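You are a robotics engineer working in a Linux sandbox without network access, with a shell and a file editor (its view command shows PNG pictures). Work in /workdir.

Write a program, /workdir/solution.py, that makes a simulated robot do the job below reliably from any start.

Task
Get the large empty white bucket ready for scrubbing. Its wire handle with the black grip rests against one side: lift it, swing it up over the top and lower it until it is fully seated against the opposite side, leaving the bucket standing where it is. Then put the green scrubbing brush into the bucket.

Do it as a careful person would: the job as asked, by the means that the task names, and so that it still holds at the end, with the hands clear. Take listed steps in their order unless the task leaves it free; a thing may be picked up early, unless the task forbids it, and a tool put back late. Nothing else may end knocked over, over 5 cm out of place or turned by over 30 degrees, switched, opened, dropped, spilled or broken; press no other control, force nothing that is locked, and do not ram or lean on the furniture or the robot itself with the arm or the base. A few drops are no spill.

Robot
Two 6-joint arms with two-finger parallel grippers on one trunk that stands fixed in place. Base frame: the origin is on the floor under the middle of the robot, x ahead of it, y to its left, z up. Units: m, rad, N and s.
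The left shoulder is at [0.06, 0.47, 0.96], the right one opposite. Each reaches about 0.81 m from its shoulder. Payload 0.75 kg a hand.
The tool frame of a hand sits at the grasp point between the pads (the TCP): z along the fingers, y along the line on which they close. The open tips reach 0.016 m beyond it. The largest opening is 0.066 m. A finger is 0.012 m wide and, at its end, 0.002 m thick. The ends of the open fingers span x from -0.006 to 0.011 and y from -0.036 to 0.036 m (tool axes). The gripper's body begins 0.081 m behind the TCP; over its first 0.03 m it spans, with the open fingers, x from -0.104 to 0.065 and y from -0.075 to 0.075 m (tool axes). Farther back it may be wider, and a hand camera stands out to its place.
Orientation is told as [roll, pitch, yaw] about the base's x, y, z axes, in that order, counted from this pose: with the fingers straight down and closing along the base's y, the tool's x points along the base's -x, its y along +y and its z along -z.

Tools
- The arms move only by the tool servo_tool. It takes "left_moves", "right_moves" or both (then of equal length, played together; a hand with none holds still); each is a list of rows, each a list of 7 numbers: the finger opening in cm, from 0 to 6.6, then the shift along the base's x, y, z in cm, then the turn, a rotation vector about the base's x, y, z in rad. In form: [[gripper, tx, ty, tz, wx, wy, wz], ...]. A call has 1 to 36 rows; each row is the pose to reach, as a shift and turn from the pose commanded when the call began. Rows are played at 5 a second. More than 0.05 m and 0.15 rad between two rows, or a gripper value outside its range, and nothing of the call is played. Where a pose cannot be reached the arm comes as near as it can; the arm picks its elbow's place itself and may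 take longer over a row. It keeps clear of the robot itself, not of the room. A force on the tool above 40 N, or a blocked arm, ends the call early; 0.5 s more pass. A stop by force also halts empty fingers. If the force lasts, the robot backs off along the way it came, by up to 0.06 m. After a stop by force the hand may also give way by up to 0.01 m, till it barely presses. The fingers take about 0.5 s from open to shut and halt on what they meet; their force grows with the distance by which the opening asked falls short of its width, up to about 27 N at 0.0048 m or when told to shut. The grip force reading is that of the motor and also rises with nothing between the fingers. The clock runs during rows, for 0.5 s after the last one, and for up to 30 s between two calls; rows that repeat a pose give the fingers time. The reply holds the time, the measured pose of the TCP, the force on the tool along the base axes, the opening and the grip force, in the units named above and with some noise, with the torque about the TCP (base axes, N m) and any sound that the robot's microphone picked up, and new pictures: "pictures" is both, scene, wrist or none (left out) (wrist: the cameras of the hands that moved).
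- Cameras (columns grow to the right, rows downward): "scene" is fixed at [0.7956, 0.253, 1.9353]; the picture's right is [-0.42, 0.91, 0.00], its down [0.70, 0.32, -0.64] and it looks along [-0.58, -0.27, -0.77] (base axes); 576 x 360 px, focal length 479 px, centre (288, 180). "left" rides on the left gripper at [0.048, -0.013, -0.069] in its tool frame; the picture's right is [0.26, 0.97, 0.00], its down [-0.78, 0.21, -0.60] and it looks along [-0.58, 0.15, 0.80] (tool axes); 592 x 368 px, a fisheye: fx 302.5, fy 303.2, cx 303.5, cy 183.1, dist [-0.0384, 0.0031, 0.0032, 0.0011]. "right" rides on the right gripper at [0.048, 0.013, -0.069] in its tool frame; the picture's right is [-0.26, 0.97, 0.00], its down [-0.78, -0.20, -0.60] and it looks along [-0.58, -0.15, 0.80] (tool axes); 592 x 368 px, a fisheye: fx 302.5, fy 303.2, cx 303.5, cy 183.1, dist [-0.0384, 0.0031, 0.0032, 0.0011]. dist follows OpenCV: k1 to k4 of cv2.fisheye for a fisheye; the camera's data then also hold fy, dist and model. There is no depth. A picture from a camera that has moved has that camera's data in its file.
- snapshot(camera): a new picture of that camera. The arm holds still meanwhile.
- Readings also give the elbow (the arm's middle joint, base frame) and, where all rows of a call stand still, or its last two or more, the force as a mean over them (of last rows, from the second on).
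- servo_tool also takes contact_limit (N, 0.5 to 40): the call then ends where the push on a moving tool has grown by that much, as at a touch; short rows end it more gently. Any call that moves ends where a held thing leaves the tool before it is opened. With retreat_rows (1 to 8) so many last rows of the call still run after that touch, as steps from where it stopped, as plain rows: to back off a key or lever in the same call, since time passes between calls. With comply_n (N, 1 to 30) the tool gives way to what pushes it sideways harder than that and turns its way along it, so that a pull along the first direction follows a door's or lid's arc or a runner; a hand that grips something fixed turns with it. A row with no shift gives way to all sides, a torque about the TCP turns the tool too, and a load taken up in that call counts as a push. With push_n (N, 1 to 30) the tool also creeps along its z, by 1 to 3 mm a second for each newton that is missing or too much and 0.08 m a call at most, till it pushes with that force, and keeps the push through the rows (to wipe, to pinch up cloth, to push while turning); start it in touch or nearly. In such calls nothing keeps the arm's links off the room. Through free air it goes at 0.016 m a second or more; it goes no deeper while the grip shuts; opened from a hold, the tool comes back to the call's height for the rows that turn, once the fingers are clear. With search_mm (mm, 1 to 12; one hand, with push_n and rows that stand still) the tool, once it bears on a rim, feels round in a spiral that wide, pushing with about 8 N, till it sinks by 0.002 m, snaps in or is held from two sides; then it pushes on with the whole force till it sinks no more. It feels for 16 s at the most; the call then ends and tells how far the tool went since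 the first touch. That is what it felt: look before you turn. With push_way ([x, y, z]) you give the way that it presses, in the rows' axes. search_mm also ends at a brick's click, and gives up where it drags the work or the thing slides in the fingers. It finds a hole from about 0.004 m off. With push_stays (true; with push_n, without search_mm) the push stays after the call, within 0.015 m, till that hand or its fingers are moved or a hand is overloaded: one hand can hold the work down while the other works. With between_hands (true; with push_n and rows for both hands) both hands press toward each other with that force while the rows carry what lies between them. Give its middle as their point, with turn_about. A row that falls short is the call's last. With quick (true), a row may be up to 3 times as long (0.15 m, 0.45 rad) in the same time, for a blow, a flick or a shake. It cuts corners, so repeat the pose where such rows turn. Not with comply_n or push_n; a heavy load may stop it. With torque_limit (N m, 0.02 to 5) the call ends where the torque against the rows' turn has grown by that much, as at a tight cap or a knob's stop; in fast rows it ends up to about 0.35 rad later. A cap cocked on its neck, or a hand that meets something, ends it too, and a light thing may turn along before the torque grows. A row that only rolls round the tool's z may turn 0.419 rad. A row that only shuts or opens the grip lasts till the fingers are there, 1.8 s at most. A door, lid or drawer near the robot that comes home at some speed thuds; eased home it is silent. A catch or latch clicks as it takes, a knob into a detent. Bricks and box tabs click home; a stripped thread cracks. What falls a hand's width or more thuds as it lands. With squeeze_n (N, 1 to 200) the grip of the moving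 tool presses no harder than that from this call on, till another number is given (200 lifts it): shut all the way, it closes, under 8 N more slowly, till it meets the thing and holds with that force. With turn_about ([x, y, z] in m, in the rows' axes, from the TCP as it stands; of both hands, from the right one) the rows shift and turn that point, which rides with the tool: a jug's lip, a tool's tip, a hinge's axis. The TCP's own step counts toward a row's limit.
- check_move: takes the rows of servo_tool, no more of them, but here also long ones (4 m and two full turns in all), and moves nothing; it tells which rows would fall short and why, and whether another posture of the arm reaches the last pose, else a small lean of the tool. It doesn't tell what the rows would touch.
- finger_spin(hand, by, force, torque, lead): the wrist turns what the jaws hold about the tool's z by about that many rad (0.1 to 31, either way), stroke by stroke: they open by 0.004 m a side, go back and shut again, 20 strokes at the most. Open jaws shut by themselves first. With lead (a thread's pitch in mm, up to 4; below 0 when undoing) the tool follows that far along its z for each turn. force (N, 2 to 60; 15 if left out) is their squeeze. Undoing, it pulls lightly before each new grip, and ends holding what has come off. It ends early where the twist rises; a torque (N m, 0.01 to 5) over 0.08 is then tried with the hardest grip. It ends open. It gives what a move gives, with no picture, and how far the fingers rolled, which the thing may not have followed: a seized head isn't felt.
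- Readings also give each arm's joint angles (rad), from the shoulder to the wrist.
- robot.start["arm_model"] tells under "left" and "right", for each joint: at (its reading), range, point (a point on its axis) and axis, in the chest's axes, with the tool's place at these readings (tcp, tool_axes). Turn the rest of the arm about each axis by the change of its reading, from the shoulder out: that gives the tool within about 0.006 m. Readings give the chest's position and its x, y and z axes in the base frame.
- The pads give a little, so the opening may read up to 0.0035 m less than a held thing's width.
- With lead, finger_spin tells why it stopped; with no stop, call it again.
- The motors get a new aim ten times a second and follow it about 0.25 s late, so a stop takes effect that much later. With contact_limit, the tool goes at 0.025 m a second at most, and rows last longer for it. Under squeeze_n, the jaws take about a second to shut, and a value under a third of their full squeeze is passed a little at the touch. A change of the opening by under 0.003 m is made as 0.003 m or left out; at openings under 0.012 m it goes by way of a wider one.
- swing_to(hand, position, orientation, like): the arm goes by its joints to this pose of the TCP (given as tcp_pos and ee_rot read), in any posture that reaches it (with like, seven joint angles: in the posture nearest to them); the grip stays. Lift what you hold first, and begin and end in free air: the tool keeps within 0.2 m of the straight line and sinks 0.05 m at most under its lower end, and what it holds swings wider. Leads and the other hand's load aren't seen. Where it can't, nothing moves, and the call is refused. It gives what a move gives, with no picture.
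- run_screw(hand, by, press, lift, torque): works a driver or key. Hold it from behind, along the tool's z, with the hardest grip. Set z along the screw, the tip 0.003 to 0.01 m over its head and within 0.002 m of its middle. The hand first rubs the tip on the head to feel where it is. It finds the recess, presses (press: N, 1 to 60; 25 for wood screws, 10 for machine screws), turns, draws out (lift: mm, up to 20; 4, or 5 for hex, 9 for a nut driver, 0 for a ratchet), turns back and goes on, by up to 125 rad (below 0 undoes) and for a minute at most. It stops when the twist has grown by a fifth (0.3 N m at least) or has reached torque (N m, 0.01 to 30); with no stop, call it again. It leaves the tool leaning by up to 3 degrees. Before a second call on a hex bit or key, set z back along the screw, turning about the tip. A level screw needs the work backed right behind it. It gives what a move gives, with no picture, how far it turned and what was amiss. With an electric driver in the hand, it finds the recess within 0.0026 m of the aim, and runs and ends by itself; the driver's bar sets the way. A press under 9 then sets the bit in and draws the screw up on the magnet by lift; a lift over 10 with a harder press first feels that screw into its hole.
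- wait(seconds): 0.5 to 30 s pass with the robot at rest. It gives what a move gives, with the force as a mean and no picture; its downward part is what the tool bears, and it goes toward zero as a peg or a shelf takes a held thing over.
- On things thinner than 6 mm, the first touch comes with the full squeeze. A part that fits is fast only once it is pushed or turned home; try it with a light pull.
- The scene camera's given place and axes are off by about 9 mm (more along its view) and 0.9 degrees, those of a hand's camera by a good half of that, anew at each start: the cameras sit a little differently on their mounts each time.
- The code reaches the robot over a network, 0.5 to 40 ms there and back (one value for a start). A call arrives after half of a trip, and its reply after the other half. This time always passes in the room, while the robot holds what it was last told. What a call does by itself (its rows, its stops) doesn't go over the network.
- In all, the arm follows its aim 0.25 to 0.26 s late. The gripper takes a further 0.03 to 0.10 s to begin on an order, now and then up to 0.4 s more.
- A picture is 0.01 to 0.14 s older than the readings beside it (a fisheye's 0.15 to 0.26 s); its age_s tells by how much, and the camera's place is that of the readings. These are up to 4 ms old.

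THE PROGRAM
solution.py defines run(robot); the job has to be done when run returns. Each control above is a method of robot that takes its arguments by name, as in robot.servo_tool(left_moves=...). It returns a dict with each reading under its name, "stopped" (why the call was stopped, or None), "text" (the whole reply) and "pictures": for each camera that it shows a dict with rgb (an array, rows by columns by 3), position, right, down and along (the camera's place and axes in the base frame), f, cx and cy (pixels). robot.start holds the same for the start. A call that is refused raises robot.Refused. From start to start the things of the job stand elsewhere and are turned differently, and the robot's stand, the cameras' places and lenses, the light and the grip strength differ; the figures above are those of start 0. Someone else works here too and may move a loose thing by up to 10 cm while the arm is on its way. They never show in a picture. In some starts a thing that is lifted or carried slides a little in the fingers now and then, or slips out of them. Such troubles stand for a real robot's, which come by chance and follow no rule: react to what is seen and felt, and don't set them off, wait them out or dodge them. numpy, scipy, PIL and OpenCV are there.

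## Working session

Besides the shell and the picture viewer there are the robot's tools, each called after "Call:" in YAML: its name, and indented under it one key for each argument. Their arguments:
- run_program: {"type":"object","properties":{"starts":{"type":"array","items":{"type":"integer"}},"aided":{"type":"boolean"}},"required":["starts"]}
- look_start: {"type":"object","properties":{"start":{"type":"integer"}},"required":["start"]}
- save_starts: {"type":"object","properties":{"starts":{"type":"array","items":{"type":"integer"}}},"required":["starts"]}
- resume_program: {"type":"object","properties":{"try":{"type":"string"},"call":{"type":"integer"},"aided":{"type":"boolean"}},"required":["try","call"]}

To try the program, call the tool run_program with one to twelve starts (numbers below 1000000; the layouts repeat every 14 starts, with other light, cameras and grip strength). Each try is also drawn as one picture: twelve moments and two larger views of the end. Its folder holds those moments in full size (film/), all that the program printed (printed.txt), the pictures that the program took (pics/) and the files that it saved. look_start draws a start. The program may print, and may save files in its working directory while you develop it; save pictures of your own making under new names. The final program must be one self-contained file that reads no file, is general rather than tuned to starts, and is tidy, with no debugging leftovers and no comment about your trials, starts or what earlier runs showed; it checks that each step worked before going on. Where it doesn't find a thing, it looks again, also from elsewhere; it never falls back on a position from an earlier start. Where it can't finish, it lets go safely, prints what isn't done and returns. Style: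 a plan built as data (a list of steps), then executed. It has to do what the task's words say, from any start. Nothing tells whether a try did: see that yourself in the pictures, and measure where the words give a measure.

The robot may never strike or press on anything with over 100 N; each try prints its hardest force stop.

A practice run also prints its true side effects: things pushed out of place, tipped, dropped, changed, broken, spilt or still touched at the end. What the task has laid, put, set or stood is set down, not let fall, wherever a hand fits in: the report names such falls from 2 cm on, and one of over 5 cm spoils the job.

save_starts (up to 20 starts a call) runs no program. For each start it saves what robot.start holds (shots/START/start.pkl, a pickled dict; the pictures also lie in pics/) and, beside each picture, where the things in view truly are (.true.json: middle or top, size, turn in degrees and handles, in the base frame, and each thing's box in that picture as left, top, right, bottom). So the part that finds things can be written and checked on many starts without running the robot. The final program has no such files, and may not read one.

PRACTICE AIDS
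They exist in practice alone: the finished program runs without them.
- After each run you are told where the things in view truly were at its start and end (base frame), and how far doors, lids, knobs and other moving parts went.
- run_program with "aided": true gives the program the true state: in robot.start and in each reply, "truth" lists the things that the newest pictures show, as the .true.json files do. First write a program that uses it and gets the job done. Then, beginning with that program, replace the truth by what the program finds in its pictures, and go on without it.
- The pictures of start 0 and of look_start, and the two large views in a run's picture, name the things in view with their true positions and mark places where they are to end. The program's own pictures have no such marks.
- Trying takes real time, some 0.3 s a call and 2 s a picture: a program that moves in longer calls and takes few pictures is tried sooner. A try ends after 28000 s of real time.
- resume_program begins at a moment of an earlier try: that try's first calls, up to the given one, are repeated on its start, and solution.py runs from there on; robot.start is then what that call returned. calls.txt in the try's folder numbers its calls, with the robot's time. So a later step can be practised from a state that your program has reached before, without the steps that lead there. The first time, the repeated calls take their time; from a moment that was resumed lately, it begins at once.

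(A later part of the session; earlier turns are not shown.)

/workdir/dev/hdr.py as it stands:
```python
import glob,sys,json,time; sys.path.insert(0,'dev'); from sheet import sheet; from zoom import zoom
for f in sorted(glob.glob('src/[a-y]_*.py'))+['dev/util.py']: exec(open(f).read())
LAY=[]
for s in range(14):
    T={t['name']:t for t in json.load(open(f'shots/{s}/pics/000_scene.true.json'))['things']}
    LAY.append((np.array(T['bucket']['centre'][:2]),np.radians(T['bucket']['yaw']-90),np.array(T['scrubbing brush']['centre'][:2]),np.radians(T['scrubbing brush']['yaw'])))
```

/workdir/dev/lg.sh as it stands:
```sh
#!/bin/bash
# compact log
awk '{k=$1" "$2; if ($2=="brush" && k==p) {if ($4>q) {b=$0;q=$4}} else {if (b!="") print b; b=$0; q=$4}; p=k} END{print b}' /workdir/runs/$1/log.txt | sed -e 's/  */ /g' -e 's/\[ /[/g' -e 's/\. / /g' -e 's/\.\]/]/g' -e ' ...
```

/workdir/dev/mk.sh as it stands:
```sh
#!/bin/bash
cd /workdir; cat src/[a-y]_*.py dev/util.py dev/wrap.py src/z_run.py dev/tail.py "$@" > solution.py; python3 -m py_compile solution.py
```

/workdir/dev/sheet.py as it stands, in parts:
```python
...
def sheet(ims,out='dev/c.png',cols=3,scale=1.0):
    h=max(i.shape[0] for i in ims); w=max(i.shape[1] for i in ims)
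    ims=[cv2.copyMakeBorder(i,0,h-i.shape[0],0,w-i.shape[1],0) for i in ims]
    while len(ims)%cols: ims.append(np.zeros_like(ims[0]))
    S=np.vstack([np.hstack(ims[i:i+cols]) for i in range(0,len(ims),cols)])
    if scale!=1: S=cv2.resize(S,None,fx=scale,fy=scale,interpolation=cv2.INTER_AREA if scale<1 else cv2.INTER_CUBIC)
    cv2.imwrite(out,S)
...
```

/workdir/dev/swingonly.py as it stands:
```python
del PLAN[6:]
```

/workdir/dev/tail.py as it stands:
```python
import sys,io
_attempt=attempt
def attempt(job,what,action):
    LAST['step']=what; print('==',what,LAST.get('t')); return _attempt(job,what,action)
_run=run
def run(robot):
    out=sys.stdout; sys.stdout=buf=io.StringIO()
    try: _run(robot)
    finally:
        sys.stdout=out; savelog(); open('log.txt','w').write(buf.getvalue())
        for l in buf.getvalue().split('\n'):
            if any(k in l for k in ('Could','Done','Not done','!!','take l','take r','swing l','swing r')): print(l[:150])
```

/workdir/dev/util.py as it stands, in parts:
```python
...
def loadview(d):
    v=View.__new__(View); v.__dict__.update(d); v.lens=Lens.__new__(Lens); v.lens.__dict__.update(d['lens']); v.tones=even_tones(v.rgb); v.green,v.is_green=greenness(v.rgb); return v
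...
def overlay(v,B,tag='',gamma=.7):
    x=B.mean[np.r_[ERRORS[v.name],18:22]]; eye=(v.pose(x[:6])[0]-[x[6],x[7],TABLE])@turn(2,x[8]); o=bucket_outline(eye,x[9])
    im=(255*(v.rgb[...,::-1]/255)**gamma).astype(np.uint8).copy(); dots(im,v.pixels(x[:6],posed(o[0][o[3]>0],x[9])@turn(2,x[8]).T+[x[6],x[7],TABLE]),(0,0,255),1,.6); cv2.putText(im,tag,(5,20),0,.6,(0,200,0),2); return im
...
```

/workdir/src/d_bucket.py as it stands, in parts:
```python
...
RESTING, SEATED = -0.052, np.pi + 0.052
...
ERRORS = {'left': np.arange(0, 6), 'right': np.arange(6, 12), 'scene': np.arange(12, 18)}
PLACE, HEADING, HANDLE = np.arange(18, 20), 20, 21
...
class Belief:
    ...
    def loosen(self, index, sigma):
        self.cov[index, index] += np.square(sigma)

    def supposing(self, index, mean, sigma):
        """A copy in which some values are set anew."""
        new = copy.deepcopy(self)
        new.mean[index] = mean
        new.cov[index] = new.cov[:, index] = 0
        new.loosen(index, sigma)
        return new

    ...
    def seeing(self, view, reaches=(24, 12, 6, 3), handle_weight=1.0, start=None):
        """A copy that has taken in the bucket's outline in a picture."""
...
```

View /workdir/dev/c.png

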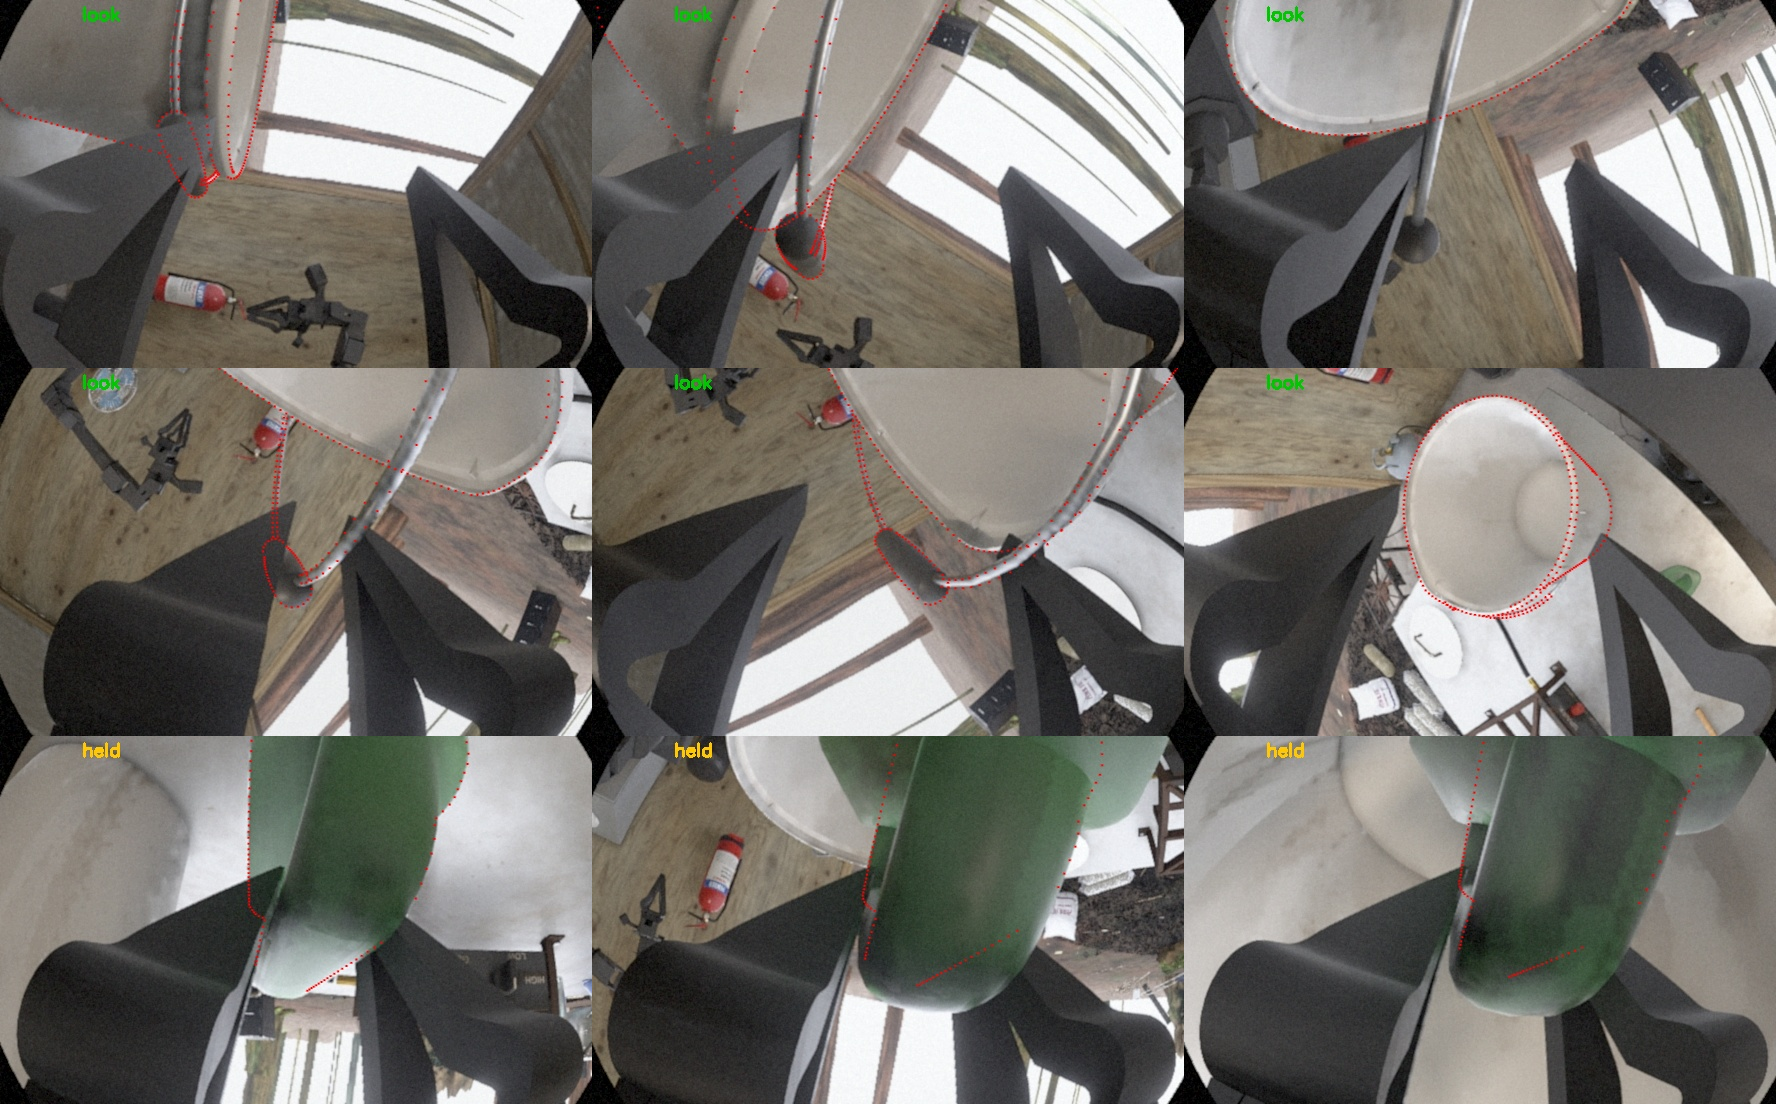

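```bash
cd /workdir && dev/lg.sh 027_start107 | head -24; dev/lg.sh 027_start108 | head -22;  dev/lg.sh 027_start103 | head -22; dev/lg.sh 027_start110 | head -22; dev/mk.sh dev/swingonly.py
```

```text
== get the arms ready None
== find the bucket 1.6
 orient q 0.54 lead 10
 orient q 0.59 lead 30
 2 found q 0.59 l [2 -18 -8 1 58 -23] > r 299.5 z 448.0 psi -0.05 [0.48 -0.037] 111 
== reach under the handle 18.8
 swing right 1 1 [0.7 0.55 0.7 0 ] [0.93, 0.77]
 3 look q 0.59 r [16 -13 5 36 -39 7] r 288.6 z 443.5 > r 300.5 z 440.3 psi -0.05 [0.489 -0.029] 112 
 swing right 1 1 [0.7 0.55 0.7 0 ] [0.93, 0.77]
 4 look q 0.62 r [15 -14 -1 53 -42 -3] r 207.7 z 296.1 > r 209.0 z 295.0 psi -0.05 [0.49 -0.031] 113 
 5 look q 0.60 r [9 -8 -2 44 -52 4] r 166.4 z 282.7 > r 163.5 z 281.5 psi -0.04 [0.489 -0.031] 112 
== lift the handle 49.6
 6 UNSEEN q 0.60 r [9 -8 -2 44 -52 4] > r 135.1 z 286.5 psi -0.04 [0.489 -0.031] 112 
Could not lift the handle: the bucket is not where it was.
== back off 57.4
== find the bucket 61.1
 recover q 0.57 lead 28 psi -0.05
 8 found q 0.57 r [9 -16 -0 32 -25 11] > r 292.9 z 443.7 psi -0.05 [0.485 -0.035] 112 
== reach under the handle 70.0
 swing right 1 1 [0.7 0.55 0.7 0 ] [0.93, 0.77]
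 9 look q 0.57 r [13 -7 1 15 -31 25] r 289.6 z 446.3 > r 291.3 z 444.3 psi -0.06 [0.492 -0.037] 111 
 swing right 1 1 [0.7 0.8 0.5 0 ] [0.93, 0.8]
10 look q 0.58 r [10 -8 -7 49 -35 2] r 208.9 z 295.4 > r 203.1 z 291.2 psi -0.05 [0.489 -0.034] 112 
11 look q 0.60 r [7 -9 -4 50 -44 -0] r 165.1 z 280.0 > r 163.4 z 278.6 psi -0.05 [0.488 -0.034] 112 
== get the arms ready None
== find the bucket 1.6
 orient q 0.66 lead 29
 1 found q 0.66 r [-5 -20 -12 62 27 107] > r 292.0 z 459.6 psi -0.05 [0.403 -0.021] 205 
== reach under the handle 8.1
 swing left -1 1 [0.7 0 0.7 0.3] [0.92, 0.74]
 2 look q 0.61 l [-4 -23 -14 -24 18 31] r 297.0 z 448.4 > r 306.5 z 459.7 psi -0.05 [0.396 -0.015] 207 
 swing left -1 1 [0.7 0 0.7 0 ] [0.92, 0.74]
 3 look q 0.66 l [-24 -2 3 10 4 13] r 208.2 z 295.1 > r 214.7 z 287.8 psi -0.04 [0.396 -0.016] 207 
 4 look q 0.64 l [-23 3 -3 7 7 7] r 167.6 z 283.1 > r 166.3 z 282.3 psi -0.04 [0.396 -0.014] 207 
== lift the handle 38.4
 5 look q 0.75 l [-25 -0 1 12 8 15] r 136.5 z 287.4 > r 138.8 z 288.8 psi -0.04 [0.397 -0.015] 207 
Could not lift the handle: the handle did not come up.
== back off 46.2
== find the bucket 50.0
 recover q 0.69 lead 53 psi -0.05
 7 found q 0.69 r [-5 -20 -12 83 28 87] > r 268.2 z 446.9 psi -0.05 [0.397 -0.016] 207 
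== reach under the handle 61.5
 swing left -1 1 [0.7 0 0.7 0 ] [0.92, 0.74]
 8 look q 0.62 l [-21 -21 -15 1 19 9] r 296.8 z 447.4 > r 306.3 z 460.1 psi -0.04 [0.395 -0.013] 208 
 swing left -1 1 [0.7 0 0.7 0 ] [0.92, 0.74]
 9 look q 0.61 l [-30 6 -9 4 18 22] r 206.5 z 293.8 > r 209.0 z 281.5 psi -0.04 [0.397 -0.014] 207 
== get the arms ready None
== find the bucket 1.6
 orient q 0.62 lead 30
 1 found q 0.62 r [2 -13 -10 -3 30 -18] > r 299.8 z 452.8 psi -0.05 [0.432 -0.089] 150 
== reach under the handle 7.7
 swing right 1 1 [0.5 0 0.7 0 ] [0.92, 0.8]
 2 look q 0.55 r [1 -6 -6 -4 31 -39] r 293.0 z 446.1 > r 289.8 z 442.1 psi -0.05 [0.432 -0.088] 151 
 swing right 1 1 [0.5 0 0.7 0 ] [0.92, 0.8]
 3 look q 0.57 r [1 -4 -1 29 31 -48] r 207.4 z 292.0 > r 206.0 z 283.3 psi -0.04 [0.431 -0.084] 151 
 4 look q 0.57 r [-0 -2 -8 34 31 -55] r 165.1 z 281.1 > r 164.2 z 281.6 psi -0.04 [0.431 -0.082] 152 
== lift the handle 31.4
 5 look q 0.53 r [-4 4 -16 35 28 -62] r 135.2 z 285.0 > r 133.0 z 285.7 psi 0.37 [0.43 -0.083] 151 
== swing the handle over the top 38.7
 6 look q 0.58 r [-9 -2 -14 34 33 -43] r 135.2 z 341.5 > r 137.6 z 343.6 psi 1.02 [0.43 -0.081] 151 
 7 look q 0.57 r [-4 -7 3 18 9 -33] r 136.0 z 345.6 > r 130.4 z 341.9 psi 1.94 [0.429 -0.084] 152 
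 8 look q 0.55 r [-4 -4 4 25 5 -37] r 135.3 z 314.3 > r 134.3 z 314.7 psi 2.36 [0.429 -0.084] 152 
 9 look q 0.54 r [-5 -4 6 26 3 -31] r 135.8 z 284.8 > r 136.1 z 285.3 psi 2.69 [0.429 -0.084] 152 
== lower the handle till it is seated 58.2
10 look q 0.60 r [-5 -3 5 27 3 -33] r 143.0 z 272.0 > r 143.4 z 273.1 psi 2.85 [0.429 -0.084] 152 
11 look q 0.60 r [-6 -3 0 24 5 -42] r 145.0 z 254.0 > r 146.1 z 254.4 psi 3.03 [0.429 -0.083] 152 
12 look q 0.61 r [-5 -1 2 27 4 -41] r 185.4 z 255.3 > r 185.3 z 255.1 psi 3.20 [0.43 -0.084] 152 
== see the handle seated 74.3
== get the arms ready None
== find the bucket 1.6
 orient q 0.64 lead 20
 1 found q 0.64 r [3 -9 -7 -40 16 -66] > r 293.2 z 449.1 psi -0.05 [0.479 -0.102] 142 
== reach under the handle 7.7
 swing right 1 1 [0.5 0 0.7 0 ] [0.93, 0.89]
 2 look q 0.65 r [6 -4 -5 -48 11 -66] r 295.2 z 445.2 > r 295.1 z 443.4 psi -0.05 [0.483 -0.103] 142 
 swing right 1 1 [0.5 0 0.7 0 ] [0.93, 0.89]
 3 look q 0.62 r [2 2 3 -41 -4 -75] r 208.1 z 294.2 > r 203.5 z 286.0 psi -0.05 [0.483 -0.101] 143 
 4 look q 0.67 r [6 -1 -2 -36 4 -79] r 165.9 z 280.3 > r 168.4 z 282.3 psi -0.05 [0.483 -0.101] 142 
== lift the handle 30.6
 5 look q 0.62 r [1 3 -3 -36 -5 -72] r 134.4 z 284.5 > r 130.6 z 283.8 psi 0.36 [0.482 -0.101] 142 
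== swing the handle over the top 38.3
 6 look q 0.56 r [-1 -6 -3 -35 17 -58] r 133.9 z 338.7 > r 138.1 z 341.8 psi 1.02 [0.482 -0.102] 143 
 7 look q 0.61 r [-4 1 4 -35 -10 -59] r 134.0 z 342.8 > r 131.3 z 339.1 psi 1.99 [0.483 -0.099] 144 
 8 look q 0.54 r [3 -9 9 -49 -10 -64] r 135.7 z 314.9 > r 133.5 z 317.1 psi 2.33 [0.482 -0.103] 143 
 9 look q 0.57 r [1 -7 9 -46 -11 -63] r 135.5 z 289.1 > r 136.8 z 288.9 psi 2.66 [0.481 -0.103] 143 
== lower the handle till it is seated 58.6
10 look q 0.61 r [1 -8 9 -47 -11 -61] r 142.9 z 270.2 > r 142.7 z 270.7 psi 2.87 [0.481 -0.103] 143 
11 look q 0.58 r [-0 -5 6 -43 -9 -68] r 144.1 z 257.4 > r 145.6 z 257.1 psi 3.01 [0.48 -0.102] 143 
12 look q 0.61 r [0 -4 4 -44 -7 -69] r 186.6 z 258.4 > r 186.5 z 257.9 psi 3.19 [0.481 -0.102] 143 
== see the handle seated 75.8
```

Call:
run_program:
  starts: [104,110,103]
  aided: true

```text
start 104: the program ran to its end; ended at 178 s after 109 calls; force stops 0; side effects: none; picture: runs/028_start104/film.png
truly, at the start (base frame, m): bucket handle middle [0.309, -0.046, 1.098], turned to 93.0 degrees (shut 93.0, open -93.0); scrubbing brush middle [0.38, 0.24, 0.902], turned 156.0 degrees; bucket middle [0.438, -0.015, 0.992], turned -77.0 degrees; wooden spoon middle [0.469, 0.63, 0.868], turned 88.0 degrees; bench burner knob middle [0.632, 0.428, 0.923], turned to 0.0 degrees (shut 0.0, open 160.0); bench burner spark button middle [0.634, 0.32, 0.923], slid to -0.0 (shut 0.0, open 0.006)
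truly, at the end (base frame, m): bucket handle middle [0.568, 0.016, 1.098], turned to -93.0 degrees (shut 93.0, open -93.0); scrubbing brush middle [0.38, 0.24, 0.902], turned 156.0 degrees; bucket middle [0.439, -0.014, 0.992], turned -77.0 degrees; bench burner knob middle [0.632, 0.428, 0.923], turned to 0.0 degrees (shut 0.0, open 160.0)
truly, parts that move: bucket handle turns from 93 (shut) to -93 (open) degrees: 93 at the start, -93 to 93 on the way, -93 at the end; bench burner knob turns from 0 (shut) to 160 (open) degrees: 0 at the start, 0 to 0 on the way, 0 at the end; bench burner spark button slides from 0 (shut) to 6 (open) mm: -0 at the start, -0 to -0 on the way, -0 at the end
   swing left -1 1 [0.5 0.  0.7 0.8] [0.88, 0.72]
   swing left -1 1 [0.5  0.   0.7  0.55] [0.88, 0.72]
Could not lift the handle: the handle did not come up.
   swing left -1 1 [0.5  0.   0.7  0.55] [0.88, 0.72]
   swing left -1 1 [0.5  0.   0.7  0.55] [0.88, 0.72]
Could not lift the handle: the handle did not come up.
   swing left -1 1 [0.5  0.   0.7  0.55] [0.88, 0.72]
   swing left -1 1 [0.5  0.   0.7  0.55] [0.88, 0.72]
Done: the handle is seated on the other side and the brush is in the bucket.

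start 110: the program ran to its end; ended at 73 s after 53 calls; force stops 0; side effects: none; picture: runs/028_start110/film.png
truly, at the start (base frame, m): bucket handle middle [0.373, -0.015, 1.098], turned to 93.0 degrees (shut 93.0, open -93.0); scrubbing brush middle [0.341, 0.161, 0.902], turned 168.0 degrees; bucket middle [0.479, -0.095, 0.992], turned -127.0 degrees; wooden spoon middle [0.542, 0.53, 0.868], turned 88.0 degrees
truly, at the end (base frame, m): bucket handle middle [0.585, -0.176, 1.098], turned to -93.0 degrees (shut 93.0, open -93.0); scrubbing brush middle [0.341, 0.161, 0.902], turned 168.0 degrees; bucket middle [0.479, -0.096, 0.992], turned -127.0 degrees; wooden spoon middle [0.542, 0.53, 0.868], turned 88.0 degrees
truly, parts that move: bucket handle turns from 93 (shut) to -93 (open) degrees: 93 at the start, -93 to 93 on the way, -93 at the end
   swing right 1 1 [0.5 0.  0.7 0. ] [0.93, 0.89]
   swing right 1 1 [0.5 0.  0.7 0. ] [0.93, 0.89]
Done: the handle is seated on the other side and the brush is in the bucket.

start 103: the program ran to its end; ended at 73 s after 53 calls; force stops 0; side effects: none; picture: runs/028_start103/film.png
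truly, at the start (base frame, m): bucket handle middle [0.32, -0.02, 1.098], turned to 93.0 degrees (shut 93.0, open -93.0); scrubbing brush middle [0.431, 0.307, 0.902], turned 177.0 degrees; bucket middle [0.437, -0.084, 0.992], turned -119.0 degrees; wooden spoon middle [0.545, 0.539, 0.868], turned 88.0 degrees; bench burner knob middle [0.632, 0.378, 0.923], turned to 0.0 degrees (shut 0.0, open 160.0)
truly, at the end (base frame, m): bucket handle middle [0.552, -0.149, 1.098], turned to -93.0 degrees (shut 93.0, open -93.0); scrubbing brush middle [0.431, 0.307, 0.902], turned 177.0 degrees; bucket middle [0.436, -0.085, 0.992], turned -119.0 degrees; wooden spoon middle [0.545, 0.539, 0.868], turned 88.0 degrees; bench burner knob middle [0.632, 0.378, 0.923], turned to 0.0 degrees (shut 0.0, open 160.0)
truly, parts that move: bucket handle turns from 93 (shut) to -93 (open) degrees: 93 at the start, -93 to 93 on the way, -93 at the end; bench burner knob turns from 0 (shut) to 160 (open) degrees: 0 at the start, 0 to 0 on the way, 0 at the end
   swing right 1 1 [0.5 0.  0.7 0. ] [0.92, 0.79]
   swing right 1 1 [0.5 0.  0.7 0. ] [0.92, 0.79]
Done: the handle is seated on the other side and the brush is in the bucket.
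```

```bash
cd /workdir && dev/lg.sh 028_start104 | cut -c1-150; cat runs/028_start104/calls.txt | head -30 | cut -c1-200
```

```text
== get the arms ready None
== find the bucket 1.6
 orient q 0.64 lead 33
 1 found q 0.64 r [-2 -14 -11 21 -2 36] > r 317.7 z 454.8 psi -0.05 [0.442 -0.022] 193 | psi -0.05 [0.438, -0.015] 193 t0
== reach under the handle 7.8
 swing left -1 1 [0.5 0 0.7 0.8] [0.88, 0.72]
 2 look q 0.53 l [2 -9 -14 -20 48 -7] r 300.9 z 446.7 > r 300.1 z 447.9 psi -0.05 [0.434 -0.01 ] 195 | psi -0.05 [0.438, -0.015] 193 t0
 swing left -1 1 [0.5 0 0.7 0.55] [0.88, 0.72]
 3 look q 0.61 l [13 2 7 -32 26 -4] r 208.5 z 294.9 > r 202.6 z 280.1 psi -0.04 [0.434 -0.012] 194 | psi -0.05 [0.438, -0.015] 193 t0
 4 look q 0.60 l [14 3 7 -30 26 -11] r 166.6 z 279.5 > r 166.0 z 280.0 psi -0.04 [0.434 -0.011] 194 | psi -0.05 [0.438, -0.015] 193 t0
== lift the handle 36.2
 5 look q 0.56 l [10 -2 7 -31 30 -4] r 136.5 z 289.9 > r 140.1 z 292.2 psi -0.04 [0.435 -0.011] 194 | psi -0.05 [0.438, -0.015] 194 t0
Could not lift the handle: the handle did not come up.
== back off 43.5
== find the bucket 47.3
 recover q 0.64 lead 51 psi -0.05
 7 found q 0.64 r [11 -10 -21 30 4 30] > r 308.6 z 450.5 psi -0.05 [0.434 -0.015] 194 | psi -0.05 [0.438, -0.015] 194 t0
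== reach under the handle 58.4
 swing left -1 1 [0.5 0 0.7 0.55] [0.88, 0.72]
 8 look q 0.52 l [5 -10 -13 -30 44 2] r 299.9 z 447.5 > r 307.2 z 455.5 psi -0.04 [0.433 -0.012] 194 | psi -0.05 [0.438, -0.015] 194 t0
 swing left -1 1 [0.5 0 0.7 0.55] [0.88, 0.72]
 9 look q 0.63 l [14 -2 13 -27 19 -9] r 205.6 z 292.9 > r 199.7 z 279.1 psi -0.04 [0.433 -0.012] 194 | psi -0.05 [0.438, -0.015] 194 t0
10 look q 0.61 l [14 -3 14 -28 18 -15] r 163.3 z 280.6 > r 163.3 z 281.0 psi -0.04 [0.433 -0.011] 194 | psi -0.05 [0.438, -0.015] 194 t0
== lift the handle 84.9
11 look q 0.61 l [4 -8 14 -31 25 1] r 135.5 z 286.4 > r 140.2 z 288.1 psi -0.03 [0.434 -0.011] 194 | psi -0.05 [0.439, -0.015] 193 t0
Could not lift the handle: the handle did not come up.
== back off 92.5
== find the bucket 96.2
 recover q 0.62 lead 51 psi -0.05
13 found q 0.62 r [19 -2 -30 24 7 32] > r 306.4 z 448.2 psi -0.05 [0.433 -0.011] 194 | psi -0.05 [0.439, -0.015] 193 t0
== reach under the handle 107.3
 swing left -1 1 [0.5 0 0.7 0.55] [0.88, 0.72]
14 look q 0.53 l [4 -20 -1 -29 43 -5] r 299.0 z 446.3 > r 307.8 z 455.1 psi -0.04 [0.433 -0.01 ] 194 | psi -0.05 [0.439, -0.015] 193 t0
 swing left -1 1 [0.5 0 0.7 0.55] [0.88, 0.72]
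15 look q 0.63 l [10 -6 21 -28 24 -11] r 205.8 z 294.3 > r 201.3 z 280.4 psi -0.04 [0.433 -0.01 ] 194 | psi -0.05 [0.439, -0.015] 193 t0
16 look q 0.56 l [10 -6 22 -28 23 -13] r 162.9 z 281.6 > r 162.6 z 282.3 psi -0.04 [0.433 -0.01 ] 194 | psi -0.05 [0.439, -0.015] 193 t0
== lift the handle 134.8
17 look q 0.57 l [4 -12 16 -33 30 2] r 134.6 z 285.6 > r 138.7 z 289.3 psi 0.39 [0.433 -0.011] 194 | psi 0.39 [0.439, -0.015] 193 t0
== swing the handle over the top 142.1
18 look q 0.64 l [7 -15 20 -28 15 -2] r 138.5 z 344.5 > r 140.6 z 348.4 psi 1.03 [0.434 -0.011] 194 | psi 1.04 [0.439, -0.015] 193 t0
19 look q 0.60 l [13 -28 20 -24 17 -4] r 135.0 z 345.0 > r 142.6 z 351.1 psi 1.90 [0.434 -0.012] 194 | psi 1.92 [0.439, -0.014] 193 t0
20 look q 0.59 l [16 -31 29 -29 9 6] r 134.7 z 315.1 > r 136.5 z 314.7 psi 2.39 [0.436 -0.013] 193 | psi 2.41 [0.439, -0.014] 193 t0
21 look q 0.50 l [18 -30 27 -27 16 4] r 137.2 z 289.5 > r 137.9 z 288.3 psi 2.71 [0.436 -0.013] 193 | psi 2.72 [0.439, -0.014] 193 t0
== lower the handle till it is seated 161.9
22 look q 0.53 l [20 -27 23 -31 19 10] r 144.1 z 273.6 > r 145.9 z 272.9 psi 2.90 [0.436 -0.015] 192 | psi 2.91 [0.439, -0.014] 193 t0
23 look q 0.53 l [20 -22 22 -33 23 8] r 145.8 z 259.5 > r 145.9 z 258.1 psi 3.03 [0.436 -0.016] 193 | psi 3.04 [0.439, -0.014] 193 t0
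24 look q 0.61 l [21 -16 23 -39 20 16] r 186.9 z 253.2 > r 187.7 z 251.6 psi 3.19 [0.435 -0.016] 193 | psi 3.19 [0.439, -0.014] 193 t0
Done: the handle is seated on the other side and the brush is in the bucket.
1 0.8 s swing_to
2 1.6 s swing_to
3 2.6 s wait
4 2.6 s snapshot
5 6.8 s servo_tool
6 7.8 s wait
7 7.8 s snapshot
8 14.8 s servo_tool
9 19.1 s servo_tool
10 20.1 s wait
11 20.1 s snapshot
12 26.5 s servo_tool
13 28.8 s servo_tool
14 29.8 s wait
15 29.8 s snapshot
16 31.3 s servo_tool
17 32.3 s wait
18 32.3 s snapshot
19 34.2 s servo_tool
20 35.5 s servo_tool
21 36.2 s servo_tool
22 37.0 s servo_tool
23 37.7 s servo_tool
24 38.4 s servo_tool
25 42.5 s servo_tool
26 43.5 s wait
27 43.5 s snapshot
28 45.4 s wait
29 47.3 s servo_tool
30 48.3 s wait
```

```bash
cd /workdir && ls runs/027_start104/film runs/027_start104/pics | head -60; cat > dev/t.py <<'E'
exec(open('dev/hdr.py').read())
import pickle
L=pickle.load(open('runs/027_start104/log.pkl','rb')); ims=[]
for i,ang in ((4,RESTING),(5,.4),(6,1.0),(7,1.9)):
    v=loadview(L[i][0]); B=Belief(); B.__dict__.update(L[i][1])
    ims.append(overlay(v,B.supposing(HANDLE,ang,.08),'prior'))
    for sg in (0.001,0.02):
        G=B.supposing(HANDLE,ang,.08); G.loosen(np.r_[PLACE,HEADING],[sg,sg,6*sg]); S=G.seeing(v,(60,30,14,6,3))
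        print(i,sg,'q %.2f s %.0f'%(S.quality,S.support),S.centre,np.degrees(S.mean[HEADING]),S.mean[HANDLE],S.mean[ERRORS['left']]*1000)
        ims.append(overlay(v,S,'%d %.3f'%(i,sg)))
sheet(ims)
E
python3 dev/t.py
```

```text
runs/027_start104/film:
00_0s.png
01_15s.png
02_27s.png
03_44s.png
04_55s.png
05_74s.png
06_86s.png
07_104s.png
08_117s.png
09_156s.png
10_173s.png
11_196s.png

runs/027_start104/pics:
000_left.json
000_left.png
000_right.json
000_right.png
000_scene.json
000_scene.png
004_scene.json
004_scene.png
008_right.json
008_right.png
014_left.json
014_left.png
019_left.json
019_left.png
023_left.json
023_left.png
033_left.json
033_left.png
037_left.json
037_left.png
041_left.json
041_left.png
045_left.json
045_left.png
048_left.json
048_left.png
052_left.json
052_left.png
059_left.json
059_left.png
066_left.json
066_left.png
070_left.json
070_left.png
075_right.json
075_right.png
078_scene.json
078_scene.png
081_right.json
081_right.png
085_right.json
085_right.png
090_left.json
090_left.png
093_scene.json
4 0.001 q 0.60 s 28 [ 0.433 -0.011] 194.55019801767142 -0.036941904572491135 [  9.215   7.092   0.867 -31.685  31.067  -6.02 ]
4 0.02 q 0.61 s 29 [ 0.431 -0.007] 199.37496667586603 -0.03352070820759158 [  8.046   7.533   2.405 -32.448  36.03   -9.339]
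5 0.001 q 0.56 s 55 [ 0.435 -0.014] 194.6364375444487 0.39830928391594583 [  5.796  -0.992   0.255 -35.625  34.335   5.232]
5 0.02 q 0.57 s 56 [ 0.435 -0.013] 194.9106506794187 0.3981324469781269 [  5.817   1.536  -2.97  -35.226  38.405   4.236]
6 0.001 q 0.59 s 48 [ 0.435 -0.016] 194.38943493294263 1.0509049579624867 [ 12.359   9.787  -1.262 -28.758  -2.567   2.768]
6 0.02 q 0.56 s 45 [ 0.436 -0.004] 194.66987596361741 1.0371793534124618 [ 10.182  10.509   4.926 -20.29   -4.843  13.465]
7 0.001 q 0.61 s 50 [ 0.431 -0.009] 188.75379839425196 1.9565104156876227 [ 15.985   4.644   2.588 -34.082 -31.337  -3.522]
7 0.02 q 0.62 s 55 [ 0.419 -0.009] 186.78765903813257 1.9589165300817444 [ 11.376   5.985  -2.594 -44.368  -2.077   8.474]
```

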